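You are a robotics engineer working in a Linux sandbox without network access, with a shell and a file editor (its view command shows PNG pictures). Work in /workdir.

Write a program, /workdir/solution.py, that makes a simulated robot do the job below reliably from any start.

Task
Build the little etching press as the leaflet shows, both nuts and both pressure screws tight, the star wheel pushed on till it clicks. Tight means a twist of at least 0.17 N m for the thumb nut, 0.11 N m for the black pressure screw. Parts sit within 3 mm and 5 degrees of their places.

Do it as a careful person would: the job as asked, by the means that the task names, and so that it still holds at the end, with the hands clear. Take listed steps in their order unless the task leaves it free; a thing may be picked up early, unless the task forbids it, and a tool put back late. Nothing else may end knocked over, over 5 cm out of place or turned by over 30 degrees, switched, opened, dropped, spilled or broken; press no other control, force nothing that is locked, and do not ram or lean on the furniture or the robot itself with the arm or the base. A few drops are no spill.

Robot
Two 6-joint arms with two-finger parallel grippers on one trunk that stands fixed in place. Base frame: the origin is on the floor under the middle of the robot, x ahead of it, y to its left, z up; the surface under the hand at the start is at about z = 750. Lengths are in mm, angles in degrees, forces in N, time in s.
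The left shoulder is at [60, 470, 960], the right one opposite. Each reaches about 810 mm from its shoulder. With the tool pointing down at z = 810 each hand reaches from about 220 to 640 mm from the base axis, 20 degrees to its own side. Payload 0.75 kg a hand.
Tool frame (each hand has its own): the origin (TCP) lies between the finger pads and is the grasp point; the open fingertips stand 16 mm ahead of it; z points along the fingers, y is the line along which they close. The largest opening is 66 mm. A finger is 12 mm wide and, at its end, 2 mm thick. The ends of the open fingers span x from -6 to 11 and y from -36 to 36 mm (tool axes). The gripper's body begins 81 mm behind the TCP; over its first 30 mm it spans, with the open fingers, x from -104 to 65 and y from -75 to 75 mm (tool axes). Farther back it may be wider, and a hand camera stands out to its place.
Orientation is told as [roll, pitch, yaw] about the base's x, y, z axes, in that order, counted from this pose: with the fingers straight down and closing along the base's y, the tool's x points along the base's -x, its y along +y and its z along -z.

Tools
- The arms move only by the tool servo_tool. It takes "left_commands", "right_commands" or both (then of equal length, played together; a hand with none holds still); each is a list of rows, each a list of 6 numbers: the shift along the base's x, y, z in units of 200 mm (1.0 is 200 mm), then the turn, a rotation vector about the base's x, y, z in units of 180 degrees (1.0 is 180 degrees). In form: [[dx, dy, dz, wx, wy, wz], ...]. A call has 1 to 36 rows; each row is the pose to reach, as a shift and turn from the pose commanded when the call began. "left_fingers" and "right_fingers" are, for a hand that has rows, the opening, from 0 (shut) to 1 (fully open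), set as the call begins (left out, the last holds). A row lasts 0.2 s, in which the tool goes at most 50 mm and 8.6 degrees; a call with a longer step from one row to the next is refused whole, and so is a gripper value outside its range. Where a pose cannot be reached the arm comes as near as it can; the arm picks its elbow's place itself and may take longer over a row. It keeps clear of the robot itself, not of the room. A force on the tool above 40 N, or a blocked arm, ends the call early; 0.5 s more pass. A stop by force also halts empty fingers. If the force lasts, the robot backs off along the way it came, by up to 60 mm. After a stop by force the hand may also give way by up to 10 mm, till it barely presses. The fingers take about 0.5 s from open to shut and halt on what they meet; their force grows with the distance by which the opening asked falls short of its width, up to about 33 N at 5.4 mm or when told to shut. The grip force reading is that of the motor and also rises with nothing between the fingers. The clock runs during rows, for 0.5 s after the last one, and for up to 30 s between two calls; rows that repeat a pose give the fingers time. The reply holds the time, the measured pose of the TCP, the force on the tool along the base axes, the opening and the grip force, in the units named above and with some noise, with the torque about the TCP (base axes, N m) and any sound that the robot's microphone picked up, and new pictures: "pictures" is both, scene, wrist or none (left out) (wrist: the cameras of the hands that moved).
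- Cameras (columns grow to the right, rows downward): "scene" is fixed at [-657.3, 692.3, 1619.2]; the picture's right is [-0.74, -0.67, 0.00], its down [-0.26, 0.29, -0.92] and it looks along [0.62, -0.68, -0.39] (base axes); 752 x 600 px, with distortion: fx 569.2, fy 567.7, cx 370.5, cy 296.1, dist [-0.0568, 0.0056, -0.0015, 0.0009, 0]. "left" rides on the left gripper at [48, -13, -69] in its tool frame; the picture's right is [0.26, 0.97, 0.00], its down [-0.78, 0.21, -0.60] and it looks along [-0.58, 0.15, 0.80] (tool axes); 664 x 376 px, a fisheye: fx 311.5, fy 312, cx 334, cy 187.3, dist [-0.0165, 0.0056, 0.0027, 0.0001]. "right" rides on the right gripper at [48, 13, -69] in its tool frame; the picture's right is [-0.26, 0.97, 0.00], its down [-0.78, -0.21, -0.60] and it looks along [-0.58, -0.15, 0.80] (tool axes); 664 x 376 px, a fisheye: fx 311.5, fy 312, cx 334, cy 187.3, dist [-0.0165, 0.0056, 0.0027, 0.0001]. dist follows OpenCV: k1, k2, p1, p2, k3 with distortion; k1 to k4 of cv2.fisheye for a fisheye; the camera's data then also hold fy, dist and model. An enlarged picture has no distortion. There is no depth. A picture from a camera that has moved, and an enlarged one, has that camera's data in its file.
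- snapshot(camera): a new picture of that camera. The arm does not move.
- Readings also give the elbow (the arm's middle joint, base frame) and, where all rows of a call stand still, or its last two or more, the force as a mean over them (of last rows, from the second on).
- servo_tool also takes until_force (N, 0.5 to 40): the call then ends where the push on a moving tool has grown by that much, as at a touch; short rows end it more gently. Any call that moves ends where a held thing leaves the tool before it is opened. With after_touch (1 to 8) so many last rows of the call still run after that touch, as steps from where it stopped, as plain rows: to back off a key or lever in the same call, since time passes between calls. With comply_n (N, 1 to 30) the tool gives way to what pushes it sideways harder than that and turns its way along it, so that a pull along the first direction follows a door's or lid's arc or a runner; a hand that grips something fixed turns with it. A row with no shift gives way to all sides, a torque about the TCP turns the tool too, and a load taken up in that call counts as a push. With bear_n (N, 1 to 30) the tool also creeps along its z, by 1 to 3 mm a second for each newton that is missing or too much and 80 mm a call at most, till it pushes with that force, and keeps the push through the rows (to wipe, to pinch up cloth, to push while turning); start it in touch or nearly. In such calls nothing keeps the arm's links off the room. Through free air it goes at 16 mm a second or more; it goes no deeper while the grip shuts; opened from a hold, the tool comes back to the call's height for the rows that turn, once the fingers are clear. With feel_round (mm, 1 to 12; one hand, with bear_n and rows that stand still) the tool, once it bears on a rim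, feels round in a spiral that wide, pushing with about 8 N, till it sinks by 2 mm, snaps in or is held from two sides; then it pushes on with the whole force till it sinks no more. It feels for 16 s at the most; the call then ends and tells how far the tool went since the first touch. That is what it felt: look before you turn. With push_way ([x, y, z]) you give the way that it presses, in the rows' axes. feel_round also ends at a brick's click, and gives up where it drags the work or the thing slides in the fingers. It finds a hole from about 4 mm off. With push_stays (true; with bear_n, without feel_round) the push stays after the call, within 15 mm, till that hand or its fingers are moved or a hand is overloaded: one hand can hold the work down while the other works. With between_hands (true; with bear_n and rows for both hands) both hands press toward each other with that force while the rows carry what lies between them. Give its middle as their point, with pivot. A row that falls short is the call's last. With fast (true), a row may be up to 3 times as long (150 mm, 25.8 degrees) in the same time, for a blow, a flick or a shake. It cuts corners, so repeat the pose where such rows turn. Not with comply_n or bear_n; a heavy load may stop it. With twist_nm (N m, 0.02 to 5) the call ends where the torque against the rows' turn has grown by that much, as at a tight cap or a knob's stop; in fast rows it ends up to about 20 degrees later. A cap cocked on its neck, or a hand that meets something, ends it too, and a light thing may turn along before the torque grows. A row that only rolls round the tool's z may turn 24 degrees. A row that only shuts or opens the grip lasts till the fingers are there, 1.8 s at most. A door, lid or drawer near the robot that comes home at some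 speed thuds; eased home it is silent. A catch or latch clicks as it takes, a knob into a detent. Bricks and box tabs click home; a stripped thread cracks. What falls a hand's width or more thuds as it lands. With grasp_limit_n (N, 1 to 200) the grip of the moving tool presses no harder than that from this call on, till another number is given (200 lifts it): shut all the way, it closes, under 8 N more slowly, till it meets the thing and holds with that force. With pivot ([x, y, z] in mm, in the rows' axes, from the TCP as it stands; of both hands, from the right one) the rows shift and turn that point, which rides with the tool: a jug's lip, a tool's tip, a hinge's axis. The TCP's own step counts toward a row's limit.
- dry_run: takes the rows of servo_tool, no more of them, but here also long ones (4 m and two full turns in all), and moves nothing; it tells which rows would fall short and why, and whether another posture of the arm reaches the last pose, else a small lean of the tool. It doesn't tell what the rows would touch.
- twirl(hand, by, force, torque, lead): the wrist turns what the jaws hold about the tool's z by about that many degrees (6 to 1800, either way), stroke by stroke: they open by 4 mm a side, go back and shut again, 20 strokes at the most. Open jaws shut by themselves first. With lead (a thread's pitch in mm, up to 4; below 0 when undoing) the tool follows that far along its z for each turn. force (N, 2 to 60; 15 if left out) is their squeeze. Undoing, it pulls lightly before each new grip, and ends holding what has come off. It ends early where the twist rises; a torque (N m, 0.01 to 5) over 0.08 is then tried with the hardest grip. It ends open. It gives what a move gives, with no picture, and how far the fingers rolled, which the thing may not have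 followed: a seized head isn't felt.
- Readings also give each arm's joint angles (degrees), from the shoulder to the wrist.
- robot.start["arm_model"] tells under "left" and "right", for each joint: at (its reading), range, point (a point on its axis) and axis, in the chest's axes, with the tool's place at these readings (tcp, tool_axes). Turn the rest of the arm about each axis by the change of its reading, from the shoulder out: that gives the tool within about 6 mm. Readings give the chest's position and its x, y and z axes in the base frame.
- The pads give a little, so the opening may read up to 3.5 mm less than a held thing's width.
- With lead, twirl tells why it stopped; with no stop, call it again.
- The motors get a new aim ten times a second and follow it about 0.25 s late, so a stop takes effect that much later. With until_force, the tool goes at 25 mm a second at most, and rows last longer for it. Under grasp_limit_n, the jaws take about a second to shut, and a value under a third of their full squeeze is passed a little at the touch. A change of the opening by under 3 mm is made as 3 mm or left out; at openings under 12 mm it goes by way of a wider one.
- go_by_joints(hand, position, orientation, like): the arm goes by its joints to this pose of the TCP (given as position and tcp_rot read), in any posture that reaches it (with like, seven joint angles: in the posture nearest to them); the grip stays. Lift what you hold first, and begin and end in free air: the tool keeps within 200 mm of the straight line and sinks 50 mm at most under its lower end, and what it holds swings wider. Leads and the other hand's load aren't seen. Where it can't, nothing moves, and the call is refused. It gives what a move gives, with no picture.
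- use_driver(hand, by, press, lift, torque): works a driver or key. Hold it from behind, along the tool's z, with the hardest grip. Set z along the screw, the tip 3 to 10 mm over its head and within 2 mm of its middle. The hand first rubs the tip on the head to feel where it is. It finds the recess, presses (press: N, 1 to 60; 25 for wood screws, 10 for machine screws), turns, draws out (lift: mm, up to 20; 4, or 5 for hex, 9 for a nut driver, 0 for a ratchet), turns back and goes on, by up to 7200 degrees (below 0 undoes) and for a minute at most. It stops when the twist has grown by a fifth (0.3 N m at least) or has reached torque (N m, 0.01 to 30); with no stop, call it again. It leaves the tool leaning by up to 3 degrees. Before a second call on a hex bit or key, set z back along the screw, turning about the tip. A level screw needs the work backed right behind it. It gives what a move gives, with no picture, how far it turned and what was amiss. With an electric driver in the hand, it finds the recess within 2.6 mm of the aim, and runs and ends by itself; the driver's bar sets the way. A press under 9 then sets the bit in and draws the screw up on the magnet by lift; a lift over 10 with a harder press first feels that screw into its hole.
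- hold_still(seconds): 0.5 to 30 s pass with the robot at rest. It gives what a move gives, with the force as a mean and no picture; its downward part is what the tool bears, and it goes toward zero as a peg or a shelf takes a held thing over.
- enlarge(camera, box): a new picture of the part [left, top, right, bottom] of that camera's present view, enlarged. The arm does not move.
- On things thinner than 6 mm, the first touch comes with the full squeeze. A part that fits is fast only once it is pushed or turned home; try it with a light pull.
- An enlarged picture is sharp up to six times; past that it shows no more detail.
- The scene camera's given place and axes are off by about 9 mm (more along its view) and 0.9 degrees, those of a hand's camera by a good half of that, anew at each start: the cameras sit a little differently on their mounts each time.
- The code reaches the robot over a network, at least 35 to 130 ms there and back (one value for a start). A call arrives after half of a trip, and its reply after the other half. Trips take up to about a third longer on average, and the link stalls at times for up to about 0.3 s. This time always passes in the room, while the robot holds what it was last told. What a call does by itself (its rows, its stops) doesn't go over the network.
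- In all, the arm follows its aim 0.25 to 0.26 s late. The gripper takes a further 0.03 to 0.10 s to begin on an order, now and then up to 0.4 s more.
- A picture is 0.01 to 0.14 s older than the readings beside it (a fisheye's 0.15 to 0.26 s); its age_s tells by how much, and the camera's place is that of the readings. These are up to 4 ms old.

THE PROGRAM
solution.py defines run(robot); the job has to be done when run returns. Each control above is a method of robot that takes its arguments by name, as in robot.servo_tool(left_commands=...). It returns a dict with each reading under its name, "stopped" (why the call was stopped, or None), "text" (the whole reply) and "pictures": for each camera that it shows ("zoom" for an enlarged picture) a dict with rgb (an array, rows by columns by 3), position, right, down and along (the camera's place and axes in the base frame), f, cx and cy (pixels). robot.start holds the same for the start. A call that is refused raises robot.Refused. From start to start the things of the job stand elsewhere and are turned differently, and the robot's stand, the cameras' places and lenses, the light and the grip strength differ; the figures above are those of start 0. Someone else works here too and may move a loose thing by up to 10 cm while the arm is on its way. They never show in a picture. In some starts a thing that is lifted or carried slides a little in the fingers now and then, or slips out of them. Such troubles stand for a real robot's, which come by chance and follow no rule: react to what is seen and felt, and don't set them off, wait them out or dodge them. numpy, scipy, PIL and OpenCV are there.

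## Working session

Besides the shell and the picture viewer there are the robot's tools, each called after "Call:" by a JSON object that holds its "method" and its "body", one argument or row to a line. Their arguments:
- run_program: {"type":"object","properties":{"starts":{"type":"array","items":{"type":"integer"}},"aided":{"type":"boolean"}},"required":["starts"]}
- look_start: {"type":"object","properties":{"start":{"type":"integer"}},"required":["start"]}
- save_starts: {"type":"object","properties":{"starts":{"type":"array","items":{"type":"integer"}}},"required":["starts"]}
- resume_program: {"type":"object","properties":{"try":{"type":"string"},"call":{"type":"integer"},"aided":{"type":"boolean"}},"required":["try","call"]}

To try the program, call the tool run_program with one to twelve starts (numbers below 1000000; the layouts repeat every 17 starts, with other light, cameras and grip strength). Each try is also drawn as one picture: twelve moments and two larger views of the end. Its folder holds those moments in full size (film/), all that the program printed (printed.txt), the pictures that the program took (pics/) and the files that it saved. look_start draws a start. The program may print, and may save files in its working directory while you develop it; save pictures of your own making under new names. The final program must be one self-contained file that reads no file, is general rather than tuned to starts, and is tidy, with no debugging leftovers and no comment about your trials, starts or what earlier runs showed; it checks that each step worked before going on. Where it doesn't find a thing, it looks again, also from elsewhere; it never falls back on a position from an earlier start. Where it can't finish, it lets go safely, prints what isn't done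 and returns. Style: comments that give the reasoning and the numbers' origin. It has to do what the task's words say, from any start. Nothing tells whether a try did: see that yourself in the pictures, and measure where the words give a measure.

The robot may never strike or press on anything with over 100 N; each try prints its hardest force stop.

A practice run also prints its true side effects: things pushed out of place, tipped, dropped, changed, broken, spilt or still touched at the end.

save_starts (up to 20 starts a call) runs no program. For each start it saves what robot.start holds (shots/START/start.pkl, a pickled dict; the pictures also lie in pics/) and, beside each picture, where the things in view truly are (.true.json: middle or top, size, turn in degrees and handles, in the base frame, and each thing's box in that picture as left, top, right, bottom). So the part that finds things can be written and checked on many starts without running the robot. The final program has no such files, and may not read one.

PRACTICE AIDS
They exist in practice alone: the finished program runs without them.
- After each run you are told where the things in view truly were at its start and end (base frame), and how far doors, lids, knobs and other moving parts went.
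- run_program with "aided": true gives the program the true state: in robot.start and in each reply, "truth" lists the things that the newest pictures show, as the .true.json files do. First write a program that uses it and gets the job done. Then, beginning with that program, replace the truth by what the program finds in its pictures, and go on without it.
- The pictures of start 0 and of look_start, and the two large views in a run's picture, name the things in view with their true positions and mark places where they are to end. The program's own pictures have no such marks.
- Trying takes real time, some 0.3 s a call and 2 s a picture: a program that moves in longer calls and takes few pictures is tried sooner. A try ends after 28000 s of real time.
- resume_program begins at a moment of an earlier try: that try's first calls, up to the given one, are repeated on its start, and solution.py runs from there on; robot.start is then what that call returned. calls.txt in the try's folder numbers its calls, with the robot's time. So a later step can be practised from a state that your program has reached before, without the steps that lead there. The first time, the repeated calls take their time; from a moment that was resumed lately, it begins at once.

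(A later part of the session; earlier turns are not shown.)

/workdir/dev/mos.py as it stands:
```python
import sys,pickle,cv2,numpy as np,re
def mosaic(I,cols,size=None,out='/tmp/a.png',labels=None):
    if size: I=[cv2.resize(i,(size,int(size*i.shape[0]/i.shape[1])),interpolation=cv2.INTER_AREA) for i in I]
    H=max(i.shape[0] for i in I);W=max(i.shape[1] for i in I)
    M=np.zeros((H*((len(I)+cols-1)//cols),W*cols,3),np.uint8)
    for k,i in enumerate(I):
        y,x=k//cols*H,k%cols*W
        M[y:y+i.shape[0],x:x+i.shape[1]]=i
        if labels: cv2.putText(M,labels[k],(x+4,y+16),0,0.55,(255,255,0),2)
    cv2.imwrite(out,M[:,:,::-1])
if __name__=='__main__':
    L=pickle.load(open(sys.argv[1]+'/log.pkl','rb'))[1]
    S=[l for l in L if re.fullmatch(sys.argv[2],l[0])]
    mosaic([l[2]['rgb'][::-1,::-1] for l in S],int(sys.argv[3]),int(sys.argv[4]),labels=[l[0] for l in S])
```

View /tmp/a.png

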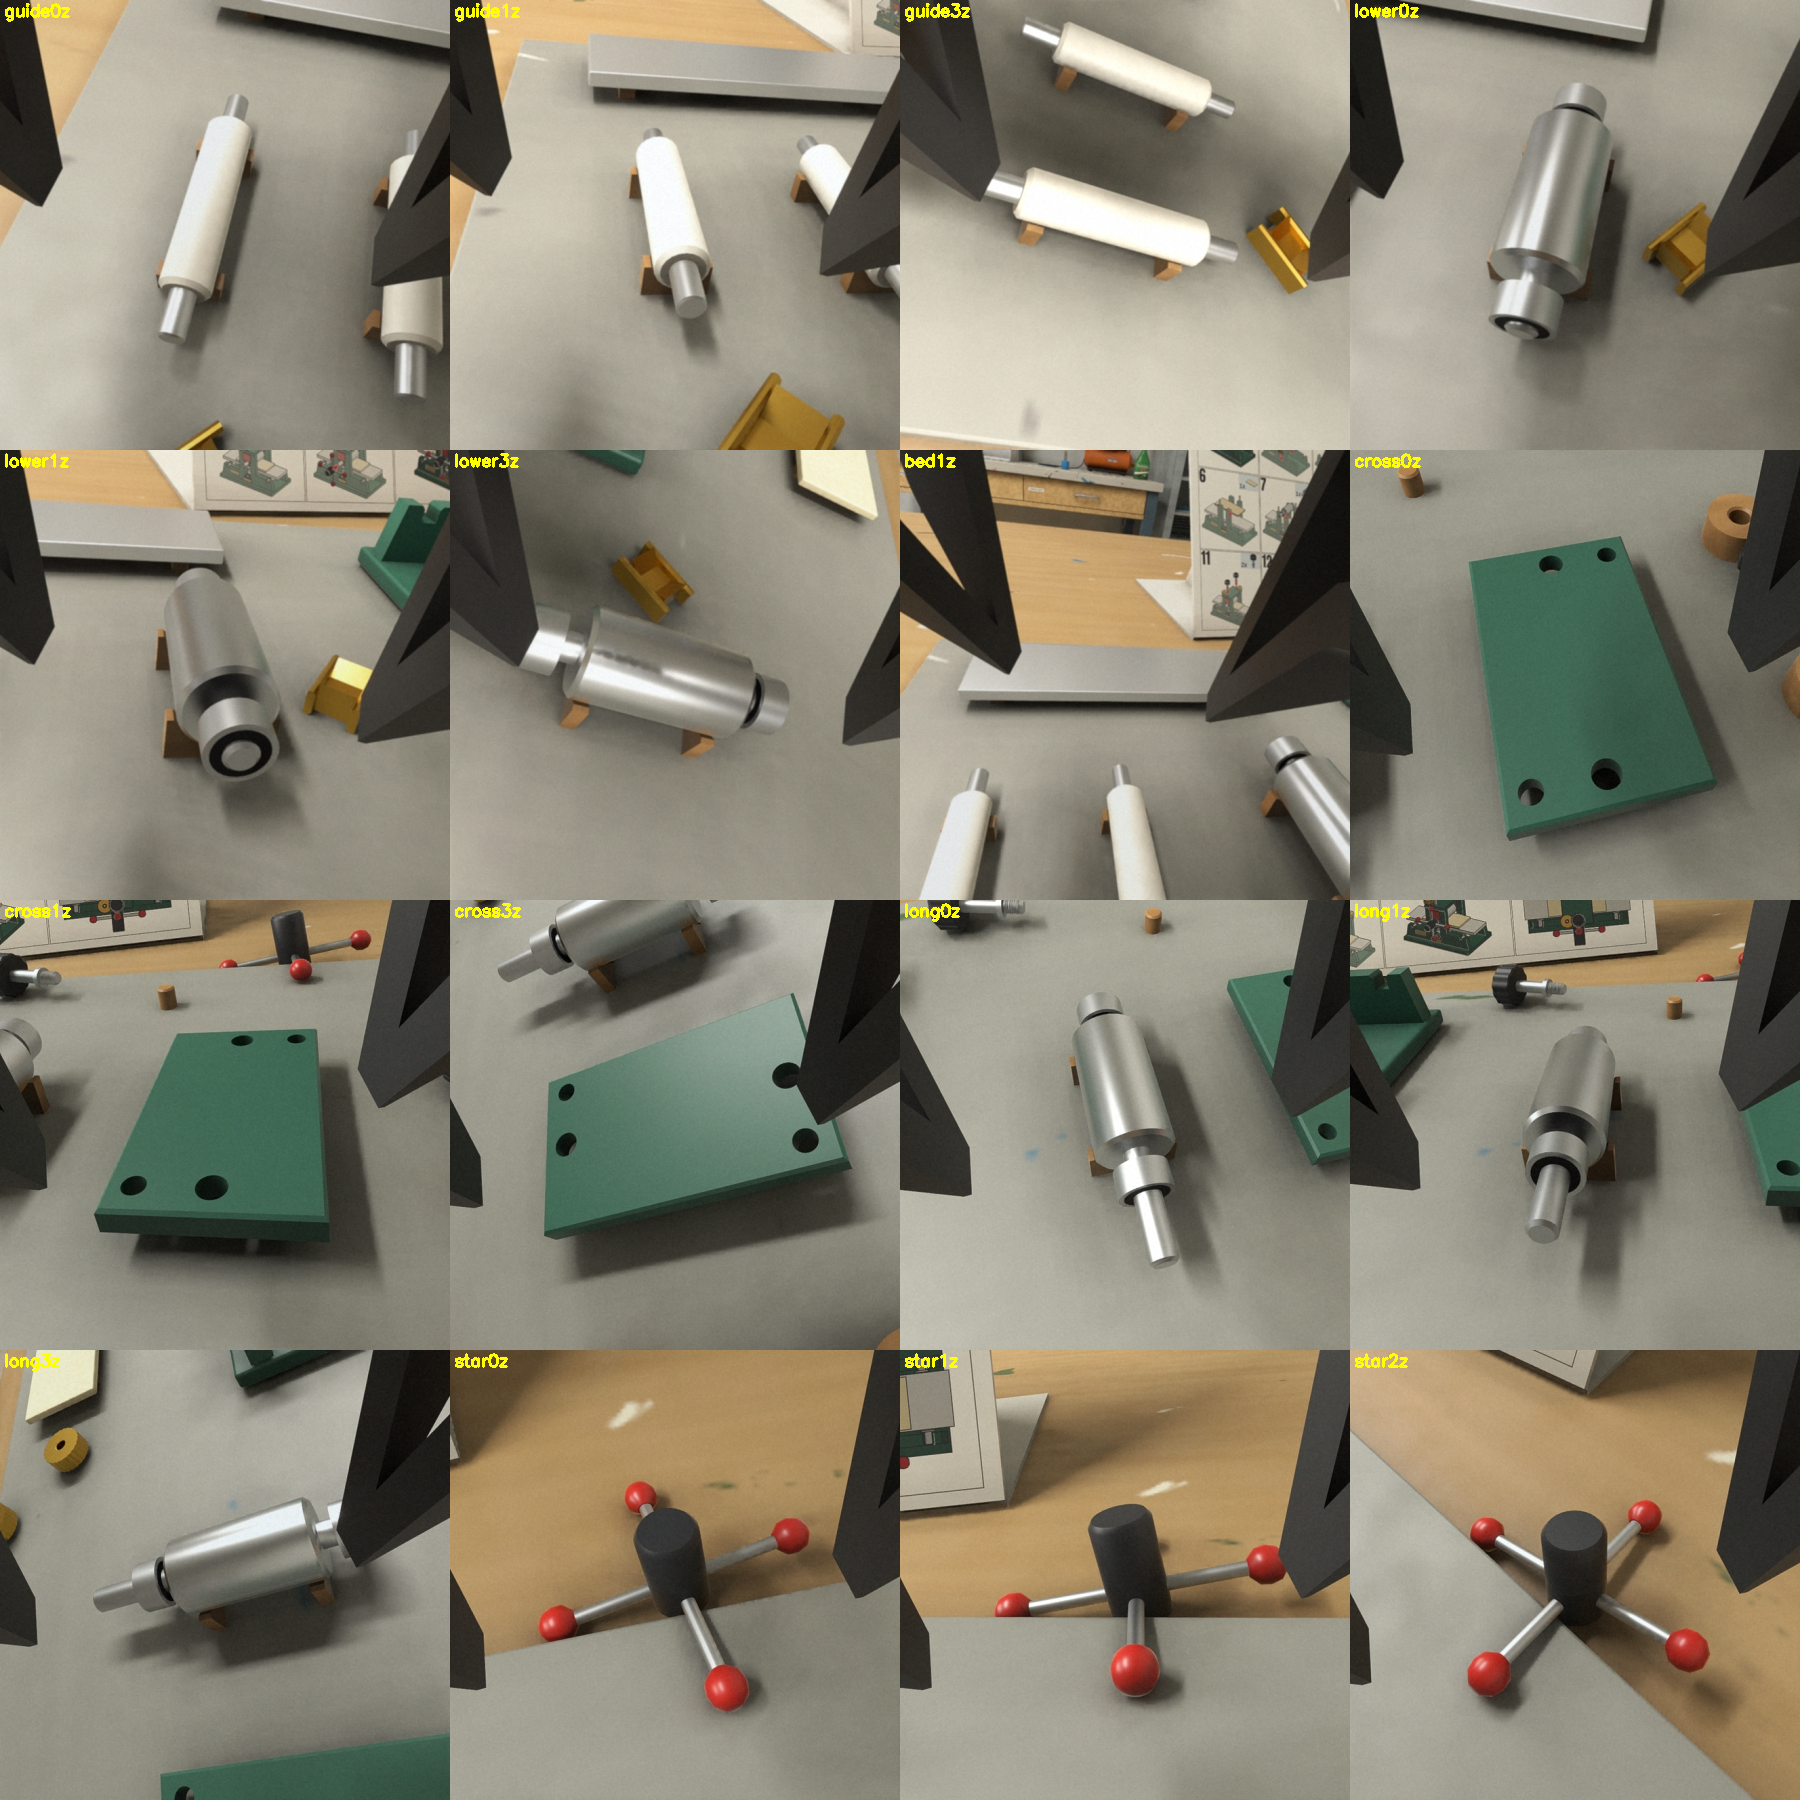

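```bash
cd /workdir; python3 dev/mos.py runs/008_start3 '(G0z|G0z[023]|G1z0|G2z[04]|G3z|G3z1)' 3 560
```

```text
(no output)
```

View /tmp/a.png

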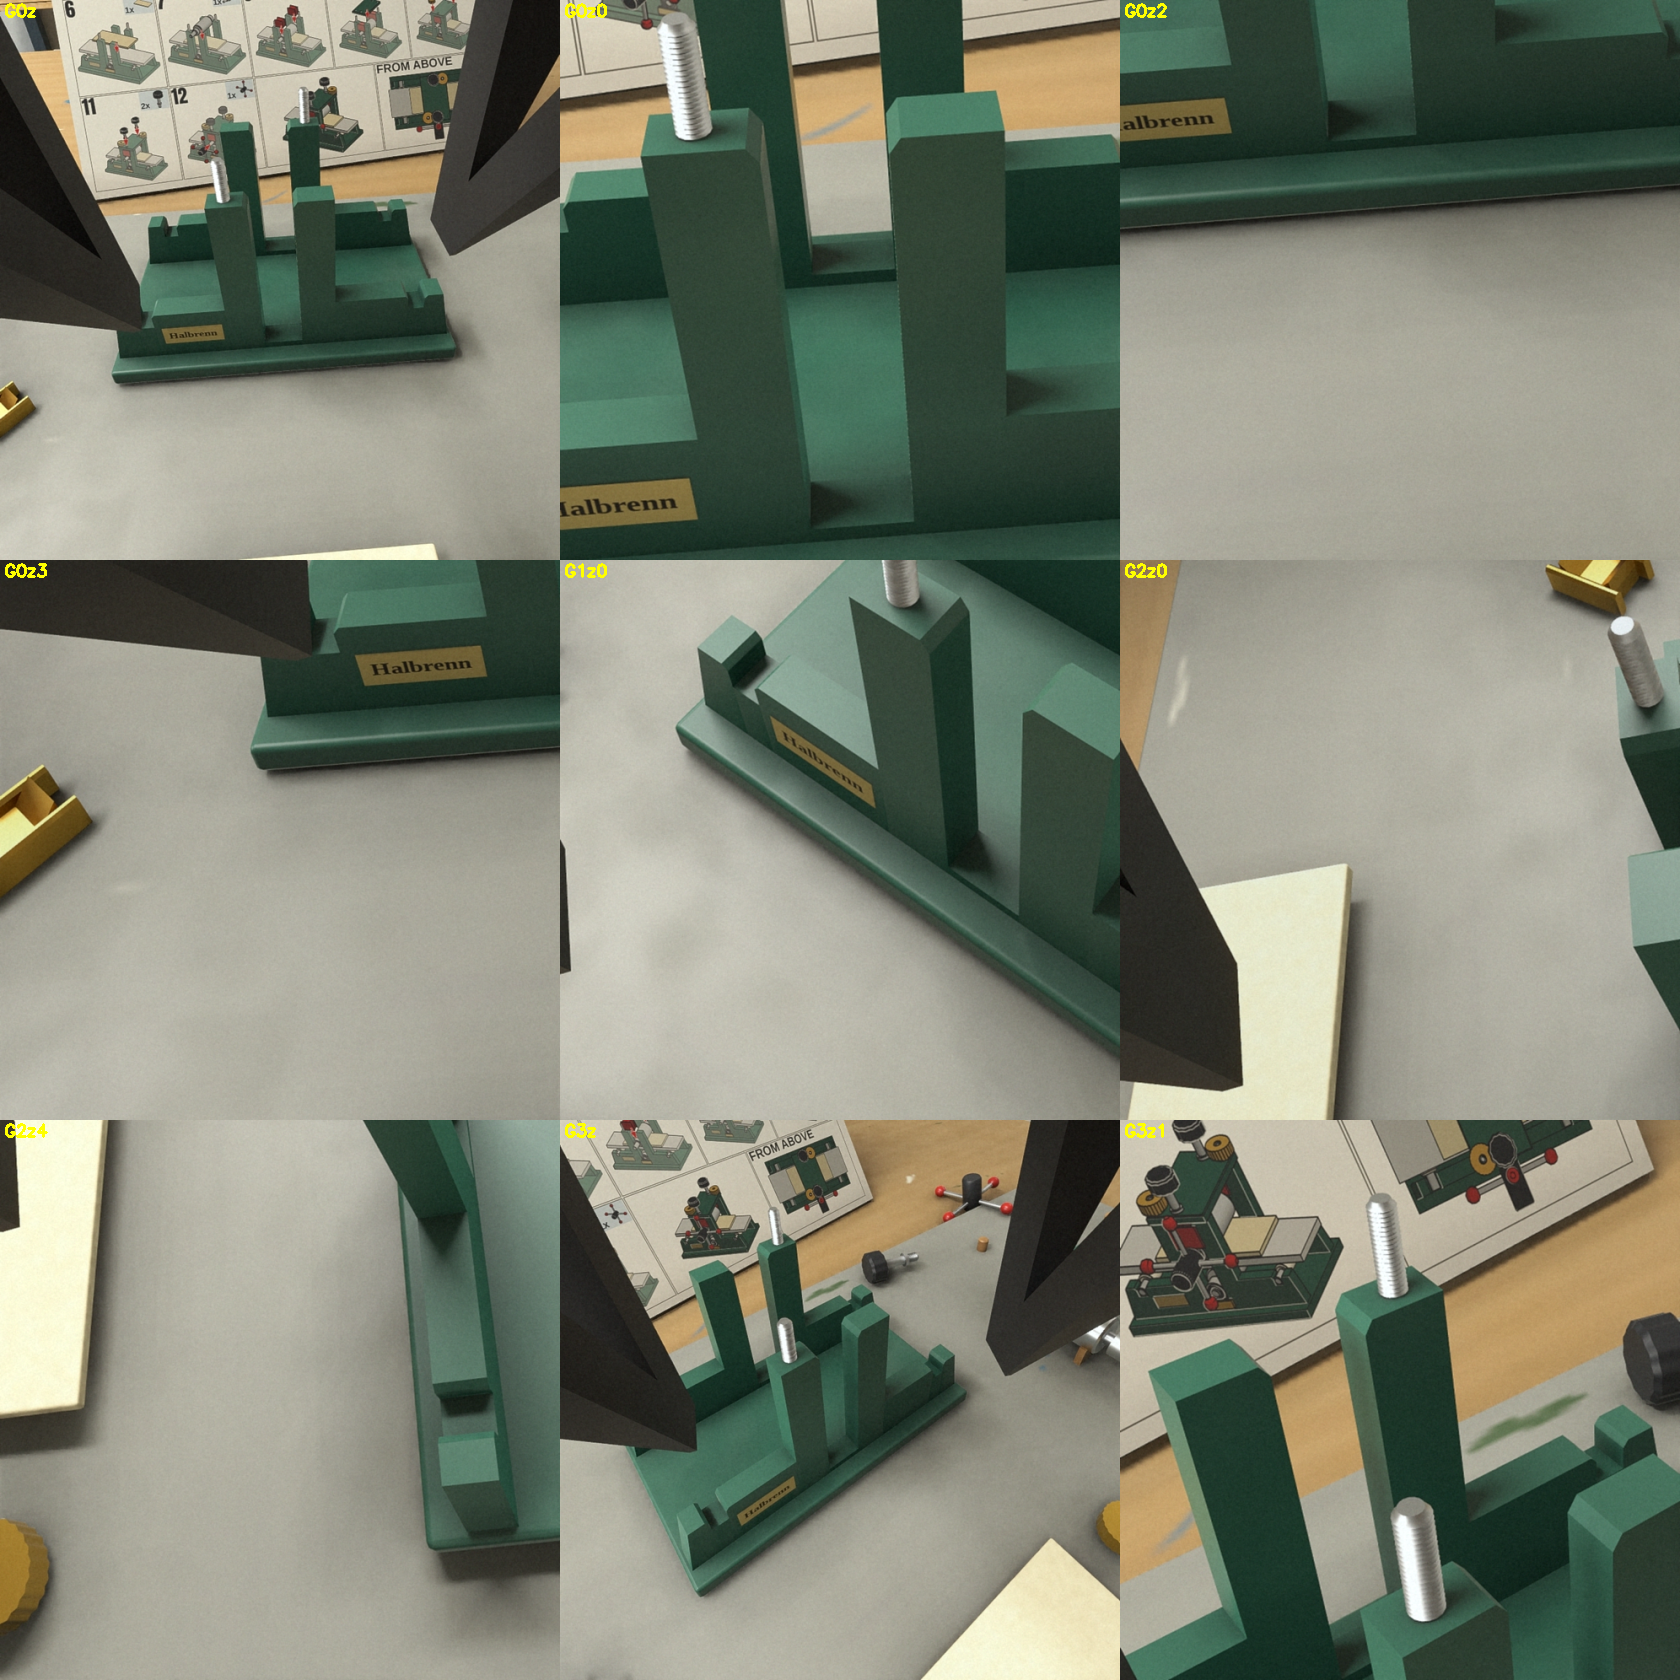

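```bash
cd /workdir
python3 - <<'E'
import pickle,numpy as np
np.set_printoptions(precision=1,suppress=True)
L={l[0]:l for r in('006','008') for l in pickle.load(open(f'runs/{r}_start3/log.pkl','rb'))[1]}
def ray(n,u,v,s):
    c=L[n][2];u=663-u*664/s;v=663-v*664/s
    d=c['along']+c['right']*(u-c['cx'])/c['f']+c['down']*(v-c['cy'])/c['f'];return c['position'],d/np.linalg.norm(d)
def tri(R):
    A=sum(np.eye(3)-np.outer(d,d) for p,d in R);b=sum((np.eye(3)-np.outer(d,d))@p for p,d in R)
    X=np.linalg.solve(A,b);return X,np.array([np.linalg.norm(np.cross(X-p,d)) for p,d in R])
print('near stud',tri([ray('G0z',219,160,560),ray('G3z',225,201,560),ray('F3z',267,90,600),ray('F4z',327,89,600),ray('F5z',376,120,600),ray('F8z',206,168,600)]))
print('far stud',tri([ray('G0z',303,89,560),ray('G3z',214,89,560)]))
print('base near left',tri([ray('G0z',113,373,560),ray('G3z',137,465,560),ray('F3z',135,230,600),ray('F4z',254,165,600),ray('F8z',133,508,600)]))
print('base near right',tri([ray('G0z',457,341,560),ray('G3z',405,268,560),ray('F3z',503,428,600),ray('F4z',366,550,600),ray('F8z',403,185,600),ray('F5z',172,535,600)]))
print('post',tri([ray('G0z',334,197,560),ray('G3z',326,193,560),ray('F3z',388,203,600),ray('F4z',352,256,600),ray('F8z',321,123,600),ray('F5z',277,272,600)]))
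E
```

```text
near stud (array([418.2, -78.2, 885.5]), array([0.9, 0.5, 0.1, 0.3, 0.4, 1.1]))
far stud (array([ 491.8, -120.5,  887.1]), array([0.4, 0.4]))
base near left (array([406.3,  -2.5, 764.8]), array([3.6, 2.3, 1.7, 3.5, 1.3]))
base near right (array([ 402.6, -192.6,  763.7]), array([2.3, 1.2, 0.9, 1.4, 1.9, 2.3]))
post (array([ 411.6, -127.1,  864.2]), array([1.3, 0.5, 0.3, 0.6, 1.1, 0.8]))
```

```bash
cd /workdir; cat > dev/core.py <<'E'
import numpy as np, cv2
from scipy.spatial import ConvexHull
from scipy.spatial.transform import Rotation
from scipy.ndimage import gaussian_filter1d
X, Y, Z = np.eye(3)

def unit(v):
    v = np.asarray(v, float)
    return v / np.maximum(np.linalg.norm(v, axis=-1, keepdims=True), 1e-12)
def turn(axis, degrees):
    return Rotation.from_rotvec(unit(axis) * degrees, degrees=True).as_matrix()
def pose(p=(0, 0, 0), R=np.eye(3)):
    T = np.eye(4); T[:3, :3], T[:3, 3] = R, p
    return T
def inv(T):
    return pose(-T[:3, :3].T @ T[:3, 3], T[:3, :3].T)
def at(T, P):
    return np.asarray(P, float) @ T[:3, :3].T + T[:3, 3]
def step(x):
    return pose(x[:3], Rotation.from_rotvec(x[3:], degrees=True).as_matrix())
def as_step(T):
    return np.r_[T[:3, 3], Rotation.from_matrix(T[:3, :3]).as_rotvec(degrees=True)]

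def prism(outline, axis, lo, hi):
    a, b = [i for i in range(3) if i != axis]
    n = len(outline)
    V = np.zeros((2 * n, 3))
    V[:, [a, b]] = np.tile(outline, (2, 1)); V[:n, axis], V[n:, axis] = lo, hi
    E = [e for i in range(n) for e in ((i, (i + 1) % n), (n + i, n + (i + 1) % n), (i, n + i))]
    return V, E
def box(x0, x1, y0, y1, z0, z1):
    return prism([(x0, y0), (x1, y0), (x1, y1), (x0, y1)], 2, z0, z1)
def lathe(profile, T=np.eye(4)):
    return [(T, *a, *b) for a, b in zip(profile, profile[1:]) if b[0] > a[0]]
def circle(centre, r, n, T=np.eye(4)):
    a = np.arange(n) * 2 * np.pi / n
    out = np.c_[np.cos(a), np.sin(a), 0 * a]
    return at(T, centre + r * out), np.cross(Z, out) @ T[:3, :3].T

class Shape:
    def __init__(self, prisms=(), cones=(), balls=(), rings=(), lines=(), mute=(), pitch=1.0, like=None):
        self.cones, self.balls, self.pitch = list(cones), list(balls), pitch
        bodies = [V for V, _ in list(prisms) + list(mute)]
        bodies += [np.vstack([circle(z0 * Z, r0, 20, T)[0], circle(z1 * Z, r1, 20, T)[0]]) for T, z0, r0, z1, r1 in cones]
        bodies += [np.vstack([circle(c + r * np.sin(a) * Z, r * np.cos(a), 8)[0] for a in (-1.2, -.45, .45, 1.2)]) for c, r in balls]
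        self.bodies = bodies
        planes = [np.unique(ConvexHull(V).equations.round(6), axis=0) for V in bodies]
        self.planes = np.vstack(planes); self.first = np.cumsum([0] + [len(p) for p in planes[:-1]])
        self.counts = []
        def count(n):
            self.counts.append(max(int(round(n)), 1) if like is None else like.counts[len(self.counts)]); return self.counts[-1]
        P, D, test = [], [], []
        for straight, (a, b) in [(True, (V[i], V[j])) for V, E in prisms for i, j in E] + [(False, np.array(l, float)) for l in lines]:
            n = count(np.linalg.norm(b - a) / pitch)
            P.append(a + np.outer((np.arange(n) + .5) / n, b - a)); D.append(np.tile(unit(b - a), (n, 1))); test += [straight] * n
        rims = []
        for T, z0, r0, z1, r1 in cones:
            for z, r in ((z0, r0), (z1, r1)):
                if not (rims and rims[-1][0] is T and rims[-1][1:] == (z, r)): rims.append((T, z, r))
        for c, r, T in [(z * Z, r, T) for T, z, r in rims] + [(np.array(c, float), r, T) for c, r, T in rings]:
            n = count(max(2 * np.pi * r / pitch, 12)); p, d = circle(c, r, n, T)
            P.append(p); D.append(d); test += [False] * n
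        P, D, test = np.vstack(P), np.vstack(D), np.array(test)
        if like is None:
            u = unit(np.cross(D, [.36, .48, .8])); v = np.cross(D, u)
            inside = sum(self.holds(P + .15 * (np.cos(a) * u + np.sin(a) * v)).astype(int) for a in np.arange(24) * np.pi / 12 + .05)
            self.keep = ~test | ((np.abs(inside - 12) > 1) & (inside < 23))
        else: self.keep = like.keep
        self.P, self.D = P[self.keep], D[self.keep]
        self.nsil = like.nsil if like else [max(int((c[3] - c[1]) / pitch), 1) for c in self.cones]
        self.corners = np.vstack(bodies)
    def holds(self, P):
        return (np.maximum.reduceat(P @ self.planes[:, :3].T + self.planes[:, 3], self.first, axis=1) < 0).any(1)
    def hides(self, P, eye, grow=-.08):
        A, b = self.planes[:, :3].astype(np.float32), self.planes[:, 3].astype(np.float32)
        s = P.astype(np.float32) @ A.T + (b - grow); e = (A @ eye + b - grow).astype(np.float32)
        with np.errstate(divide='ignore', invalid='ignore'): t = s / (s - e)
        enter = np.maximum.reduceat(np.where(s > 0, np.where(e > 0, 2, t), 0), self.first, axis=1)
        leave = np.minimum.reduceat(np.where((s <= 0) & (e > 0), t, 1), self.first, axis=1)
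        return (enter < leave).any(1)
    def edges(self, eye):
        P, D = [self.P], [self.D]
        for (T, z0, r0, z1, r1), n in zip(self.cones, self.nsil):
            e = at(inv(T), eye); c = (r0 + (r1 - r0) / (z1 - z0) * (e[2] - z0)) / max(np.hypot(e[0], e[1]), 1e-6)
            if abs(c) < .98:
                t = (np.arange(n) + .5) / n
                for a in np.arctan2(e[1], e[0]) + np.arccos(c) * np.array([1, -1]):
                    out = np.array([np.cos(a), np.sin(a), 0]); p, q = at(T, [r0 * out + z0 * Z, r1 * out + z1 * Z])
                    P.append(p + np.outer(t, q - p)); D.append(np.tile(unit(q - p), (n, 1)))
        for c, r in self.balls:
            w = unit(eye - c); u = unit(np.cross(w, [.36, .48, .8])); k = r / np.linalg.norm(eye - c)
            p, d = circle(r * k * Z, r * np.sqrt(1 - k * k), 24, pose(c, np.c_[u, np.cross(w, u), w]))
            P.append(p); D.append(d)
        return np.vstack(P), np.vstack(D)

class Picture:
    def __init__(self, data):
        self.rgb = data['rgb']; self.h, self.w = self.rgb.shape[:2]
        self.f = np.array([data['f'], data.get('fy', data['f'])]); self.c = np.array([data['cx'], data['cy']])
        self.k = np.array(data['dist'][:4]) if data.get('model') == 'fisheye' else None
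        U, _, Vt = np.linalg.svd(np.c_[data['right'], data['down'], data['along']])
        self.read = pose(data['position'], U @ Vt)
        self.tone = np.log(self.rgb.astype(np.float32) + 25); self.levels = {}
    def level(self, s):
        if s not in self.levels: self.levels[s] = cv2.GaussianBlur(self.tone, (0, 0), .6 * s)
        return self.levels[s]
    def project(self, P):
        P = np.asarray(P, float)
        if self.k is None: return self.c + self.f * P[..., :2] / np.maximum(P[..., 2:], 1e-3)
        r = np.maximum(np.hypot(P[..., 0], P[..., 1]), 1e-9); a = np.minimum(np.arctan2(r, P[..., 2]), 1.5)
        return self.c + self.f * P[..., :2] * (a * np.polyval(np.r_[self.k[::-1], 1], a * a) / r)[..., None]
    def rays(self, uv):
        m = (np.asarray(uv, float) - self.c) / self.f
        if self.k is None: return unit(np.concatenate([m, np.ones_like(m[..., :1])], -1))
        d = np.maximum(np.linalg.norm(m, axis=-1, keepdims=True), 1e-9); a = d
        for _ in range(6): a = d / np.polyval(np.r_[self.k[::-1], 1], a * a)
        return np.concatenate([m / d * np.sin(a), np.cos(a)], -1)
    def shows(self, uv, margin=4):
        return (uv > margin).all(-1) & (uv[..., 0] < self.w - 1 - margin) & (uv[..., 1] < self.h - 1 - margin)
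    def across(self, uv, normal, reach):
        s = max(1, int(reach / 8)); n = int(np.ceil(reach / s)) + 3
        d = np.arange(-n, n + 1) * s; along = normal[:, ::-1] * [1, -1]
        img = self.level(s); total = 0
        for t in (-3, -1.5, 0, 1.5, 3):
            m = (uv[:, None] + t * s ** .5 * along[:, None] + d[:, None] * normal[:, None]).astype(np.float32)
            total = total + cv2.remap(img, m[..., 0], m[..., 1], cv2.INTER_LINEAR, borderMode=cv2.BORDER_REPLICATE)
        g = np.linalg.norm(gaussian_filter1d(total / 5, .8, axis=1, order=1), axis=2)
        return d[2:-2], g[:, 2:-2]

def seen_edges(shape, T, pic, blockers=()):
    eye = inv(T)[:3, 3]
    P, D = shape.edges(eye); Pc = at(T, P); uv = pic.project(Pc)
    idx = np.flatnonzero(pic.shows(uv) & (Pc[:, 2] > 20))
    if len(idx): idx = idx[~shape.hides(P[idx], eye)]
    for other, To, grow in blockers:
        if len(idx): idx = idx[~other.hides(at(inv(To), Pc[idx]), inv(To)[:3, 3], grow)]
    t = pic.project(at(T, P[idx] + .2 * D[idx])) - uv[idx]
    good = np.linalg.norm(t, axis=1) > .05 * pic.f[0] / np.linalg.norm(Pc[idx], axis=1)
    idx, t = idx[good], unit(t[good])
    return idx, P[idx], uv[idx], t[:, ::-1] * [1, -1]

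def peaks(d, g):
    a, b, c = g[:, :-2], g[:, 1:-1], g[:, 2:]
    top = (b > a) & (b >= c)
    where = d[1:-1] + (d[1] - d[0]) * np.where(top, .5 * (a - c) / np.minimum(a - 2 * b + c, -1e-9), 0)
    return where, np.where(top, b * b / (b * b + .03 ** 2), 0)

def fit(shape, T, pics, sigma, reaches, blockers=(), prior=None):
    prior = T if prior is None else prior
    W = np.diag(1 / np.asarray(sigma, float) ** 2) if np.ndim(sigma) == 1 else sigma
    H = W; score = 0; n = 0
    for reach in reaches:
        rows = []
        for pic in pics:
            _, P, uv, normal = seen_edges(shape, T, pic, blockers)
            if not len(P): continue
            J = np.stack([((pic.project(at(T @ step(e * .01), P)) - uv) * normal).sum(1) / .01 for e in np.eye(6)], 1)
            rows.append((J, *peaks(*pic.across(uv, normal, reach))))
        if not rows: return T, 0, 0, W
        J, where, power = (np.concatenate(r) for r in zip(*rows))
        off = as_step(inv(prior) @ T); x = np.zeros(6); i = np.arange(len(J))
        for s in reach * np.array([.7, .6, .5, .42, .35, .3, .3]):
            miss = where - (J @ x)[:, None]
            pull = power * np.exp(-.5 * (miss / s) ** 2); best = pull.argmax(1)
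            w = pull[i, best] / (s * s * 4)
            H = W + (J.T * w) @ J
            x = np.linalg.solve(H, (J.T * w) @ where[i, best] - W @ off)
        T = T @ step(x)
        score = (power * np.exp(-.5 * ((where - (J @ x)[:, None]) / 1.2) ** 2)).max(1).mean(); n = len(J)
    return T, score, n, H
E
cat > dev/dv.py <<'E'
import sys,pickle;sys.path.insert(0,'/workdir/dev')
from core import *
from mos import mosaic
np.set_printoptions(precision=2,suppress=True,linewidth=200)
def load(*runs):
    import glob
    return {l[0]:l for r in runs for l in pickle.load(open(glob.glob(f'/workdir/runs/{r}_*')[0]+'/log.pkl','rb'))[1]}
def draw(pic,items,scale=1,blockers=(),flip=True):
    im=cv2.resize(pic.rgb,None,fx=scale,fy=scale,interpolation=cv2.INTER_CUBIC)
    for k,(shape,T) in enumerate(items):
        _,P,uv,n=seen_edges(shape,T,pic,blockers)
        for p in (uv+.5)*scale-.5: cv2.circle(im,tuple((p*16).round().astype(int)),14,[(255,0,255),(0,255,255),(255,255,0),(0,255,0)][k%4],-1,cv2.LINE_AA,4)
    return np.ascontiguousarray(im[::-1,::-1]) if flip else im
def fit_params(make,par,obs,free,reaches=(4,3,3,2,2),psig=1.0,sig=None,verbose=True):
    """obs: list of [T,[pics]] ; par dict; joint fit of poses and shape parameters"""
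    par=dict(par);p0=dict(par)
    for reach in reaches:
        S=make(**par);Sp=[make(**{**par,k:par[k]+.02},like=S) for k in free];nf=len(free)
        rows=[]
        for o,(T,pics) in enumerate(obs):
            eye=inv(T)[:3,3];Pp=[s.edges(eye)[0] for s in Sp]
            for pic in pics:
                idx,P,uv,nr=seen_edges(S,T,pic)
                if not len(P):continue
                J=np.zeros((len(P),nf+6*len(obs)))
                for k in range(nf): J[:,k]=((pic.project(at(T,Pp[k][idx]))-uv)*nr).sum(1)/.02
                for k,e in enumerate(np.eye(6)): J[:,nf+6*o+k]=((pic.project(at(T@step(e*.01),P))-uv)*nr).sum(1)/.01
                rows.append((J,*peaks(*pic.across(uv,nr,reach))))
        J,where,power=(np.concatenate(r) for r in zip(*rows));i=np.arange(len(J))
        W=np.diag(np.r_[np.ones(nf)/psig**2,np.tile(1/np.array(sig if sig is not None else [5]*6)**2.,len(obs))]);x=np.zeros(len(W))
        for s in reach*np.array([.7,.6,.5,.42,.35,.3,.3]):
            pull=power*np.exp(-.5*((where-(J@x)[:,None])/s)**2);b=pull.argmax(1);w=pull[i,b]/(4*s*s)
            H=W+(J.T*w)@J;x=np.linalg.solve(H,(J.T*w)@where[i,b])
        for k,n in enumerate(free): par[n]+=x[k]
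        for o in range(len(obs)): obs[o][0]=obs[o][0]@step(x[nf+6*o:nf+6*o+6])
        sc=(power*np.exp(-.5*((where-(J@x)[:,None])/1.2)**2)).max(1).mean()
    sd=np.sqrt(np.diag(np.linalg.inv(H)))
    if verbose: print('score %.3f'%sc,', '.join('%s=%.2f'%(n,par[n])+('(?%.1f)'%sd[k] if sd[k]>.15 else '') for k,n in enumerate(free)))
    return par
E
cat > dev/f1.py <<'E'
from dv import *
FP=dict(bx=55,by=95,bz=8,xi=30,xo=44,s=10,po=29,top=105,ch=2.5,floor=11,rail=32,n0=68,n1=77,nz=25,nc=2,e0=92,e1=87,lip=32,sx=37,sy=21,st=126,sr=3,sc=1,ly0=34,ly1=66,lz0=13,lz1=25)
def frame(bx,by,bz,xi,xo,s,po,top,ch,floor,rail,n0,n1,nz,nc,e0,e1,lip,sx,sy,st,sr,sc,ly0,ly1,lz0,lz1,like=None):
    pr=[];ln=[]
    for a in(-1,1):
        x0,x1=sorted((a*xi,a*xo))
        pr.append(prism([(-s,bz),(s,bz),(s,floor),(-s,floor)],0,x0,x1))
        for b in(-1,1):
            for o in ([(s,bz),(po,bz),(po,top),(s+ch,top),(s,top-ch)],[(po,bz),(n0,bz),(n0,rail-nc),(n0-nc,rail),(po,rail)],[(n0,bz),(n1,bz),(n1,nz),(n0,nz)],[(n1,bz),(e0,bz),(e1,lip),(n1+nc,lip),(n1,lip-nc)]):
                pr.append(prism([(b*y,z) for y,z in o],0,x0,x1))
    pr.append(box(-bx,bx,-by,by,0,bz))
    c=[(-xo-.1,ly0,lz0),(-xo-.1,ly1,lz0),(-xo-.1,ly1,lz1),(-xo-.1,ly0,lz1)]
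    ln=[(c[i],c[(i+1)%4]) for i in range(4)]
    cones=[c for a in(-1,1) for c in lathe([(top,sr),(st-sc,sr),(st,sr-sc)],pose((a*sx,-a*sy,0)))]
    return Shape(pr,cones,lines=ln,pitch=2,like=like)
if __name__=='__main__':
    L=load('006','008');S=frame(**FP);F=pose((455,-100,760))
    obs=[];names=['F0','F2','F3','F4','F5','F6','F7','F8','G0','G1','G2','G3']
    for n in names:
        pic=Picture(L[n+'z'][2]);T=inv(pic.read)@F
        T,sc,k,H=fit(S,T,[pic],[10,10,10,3,3,3],[24,16,12,8,6,4])
        print(n,sc,k,as_step(inv(F)@pic.read@T));obs.append([T,[pic]])
    free=[k for k in FP if k not in('by','bz')]
    par=fit_params(frame,FP,obs,free,reaches=(10,8,6,6,4,4,3,3),psig=2)
    S=frame(**par)
    for o,n in zip(obs,names): print(n,as_step(inv(F)@o[1][0].read@o[0]))
    mosaic([draw(obs[i][1][0],[(S,obs[i][0])]) for i in(1,2,4,11)],2)
    pickle.dump((par,[o[0] for o in obs]),open('/tmp/f1.pkl','wb'))
E
cd dev; time python3 f1.py
```

```text
F0 0.4761801905623359 1602 [ 0.15  2.18  1.1   0.74 -0.49 -1.22]
F2 0.5525267036900999 1702 [ 0.88  2.85  0.92  1.2  -0.45 -0.82]
F3 0.44293834760983547 1756 [ 0.86  0.55  2.83  0.83 -1.19 -1.87]
F4 0.4157950870849101 1667 [ 2.34 -1.36  2.45  0.61 -1.58 -2.32]
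F5 0.3795751224798226 1314 [ 6.22 -1.94  3.15 -0.18 -2.83 -1.96]
F6 0.4073990944169233 1415 [-1.05 -0.41 -0.99 -0.83  0.47 -0.92]
F7 0.4763561878886726 1586 [ 0.1   0.51  1.17  0.49 -0.21 -1.39]
F8 0.4074917414105837 1676 [ 0.92  3.72  5.4  -0.3  -1.75 -0.96]
G0 0.5549330032573172 1733 [ 0.04  3.91  1.59  1.17 -0.4  -0.99]
G1 0.5293517997692083 1855 [-0.2   0.77  5.14  1.14 -1.11 -1.62]
G2 0.4088221396215968 1563 [ 2.05 -1.21  1.85 -0.74 -1.42 -0.97]
G3 0.4769551075047946 1725 [ 1.5   3.69  1.33  1.19 -1.18 -0.61]
score 0.816 bx=54.95, xi=33.15, xo=45.19, s=10.47, po=29.10, top=105.59, ch=2.12, floor=12.18, rail=40.31, n0=67.93, n1=76.67, nz=31.29, nc=1.67, e0=92.37, e1=86.40, lip=40.29, sx=39.18, sy=21.09, st=126.74, sr=2.98, sc=1.07, ly0=32.07, ly1=64.39, lz0=17.62, lz1=24.78(?0.2)
F0 [ 1.74  2.42 -0.32  1.06 -0.26 -1.49]
F2 [ 2.03  2.98  0.04  1.33 -0.27 -0.92]
F3 [ 1.03  0.68  0.1   0.44  0.07 -1.42]
F4 [ 2.01 -1.04 -0.6  -0.29 -0.06 -1.34]
F5 [ 3.64 -1.11 -0.34 -0.5  -0.65 -1.38]
F6 [ 1.79 -0.66 -0.85 -0.47 -0.14 -1.46]
F7 [ 1.68  0.8   0.12  0.72 -0.16 -1.52]
F8 [ 2.43  3.69  0.03  1.26 -0.78 -1.4 ]
G0 [ 1.1   4.51  0.16  1.47  0.06 -0.87]
G1 [ 0.3   0.52 -0.42  0.18  0.22 -1.42]
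G2 [ 2.76 -0.43 -0.22 -0.42 -0.29 -1.22]
G3 [ 2.25  3.55 -0.08  1.44 -0.59 -1.09]
real	0m7.239s
user	0m12.209s
sys	0m0.573s
```

```bash
cd /workdir/dev; cat > f2.py <<'E'
from f1 import *
par,Ts=pickle.load(open('/tmp/f1.pkl','rb'))
L=load('006','008');names=['F0','F2','F3','F4','F5','F6','F7','F8','G0','G1','G2','G3']
obs=[[T,[Picture(L[k][2]) for k in L if k.startswith(n+'z')]] for n,T in zip(names,Ts)]
par.update(lz1=29,lz0=17.6)
par=fit_params(frame,par,obs,[k for k in FP if k not in('by','top')],reaches=(4,3,3,2,2,2),psig=2)
S=frame(**par)
for n,o in zip(names,obs):
    pic=Picture(L[n][2]);T,sc,k,H=fit(S,o[0],[pic],[5,5,5,3,3,3],[3,2,2])
    print(n,'fisheye vs zoom',round(sc,2),as_step(T@inv(o[0])),at(T,[0,0,50])-at(o[0],[0,0,50]))
mosaic([draw(obs[i][1][j],[(S,obs[i][0])]) for i,j in((1,0),(2,0),(8,1),(9,1))],2)
pickle.dump((par,[o[0] for o in obs]),open('/tmp/f2.pkl','wb'))
E
python3 f2.py
```

```text
score 0.778 bx=55.03, bz=8.36, xi=33.12, xo=45.19, s=10.44, po=29.08, ch=2.02, floor=12.39, rail=40.42, n0=67.88, n1=76.61, nz=31.42, nc=1.69, e0=92.25, e1=86.30, lip=40.42, sx=39.17, sy=21.05, st=126.70, sr=3.01, sc=1.04, ly0=32.00, ly1=64.23, lz0=17.74, lz1=29.96
F0 fisheye vs zoom 0.81 [-0.07 -0.04  0.74  0.09 -0.05 -0.01] [-0.3  -0.51  0.77]
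F2 fisheye vs zoom 0.83 [ 0.04 -0.6   0.61 -0.06 -0.12 -0.01] [-0.59 -0.27  0.65]
F3 fisheye vs zoom 0.8 [-0.15 -0.14  0.94  0.09 -0.    0.04] [-0.17 -0.59  0.95]
F4 fisheye vs zoom 0.72 [-0.25 -0.58  0.59 -0.03 -0.02 -0.04] [-0.35 -0.38  0.58]
F5 fisheye vs zoom 0.83 [-0.3  -0.07  0.23  0.09 -0.04 -0.03] [-0.48 -0.4   0.1 ]
F6 fisheye vs zoom 0.7 [-0.32  0.09 -0.    0.12 -0.03  0.12] [-0.4  -0.57 -0.06]
F7 fisheye vs zoom 0.84 [ 0.16  0.21  0.58  0.1  -0.21  0.05] [-0.9  -0.32  0.59]
F8 fisheye vs zoom 0.76 [ 0.43 -0.53  0.81  0.   -0.14  0.04] [-0.24 -0.52  0.93]
G0 fisheye vs zoom 0.83 [ 0.14 -0.07  1.07  0.07 -0.06 -0.05] [-0.17 -0.43  1.05]
G1 fisheye vs zoom 0.82 [-0.03 -0.1   0.86  0.13 -0.09 -0.01] [-0.49 -0.77  0.79]
G2 fisheye vs zoom 0.76 [-0.5  -0.43  0.26 -0.08  0.   -0.05] [-0.53 -0.01  0.31]
G3 fisheye vs zoom 0.8 [-0.03  0.16  0.87  0.07 -0.11  0.13] [-0.45 -0.09  0.9 ]
```

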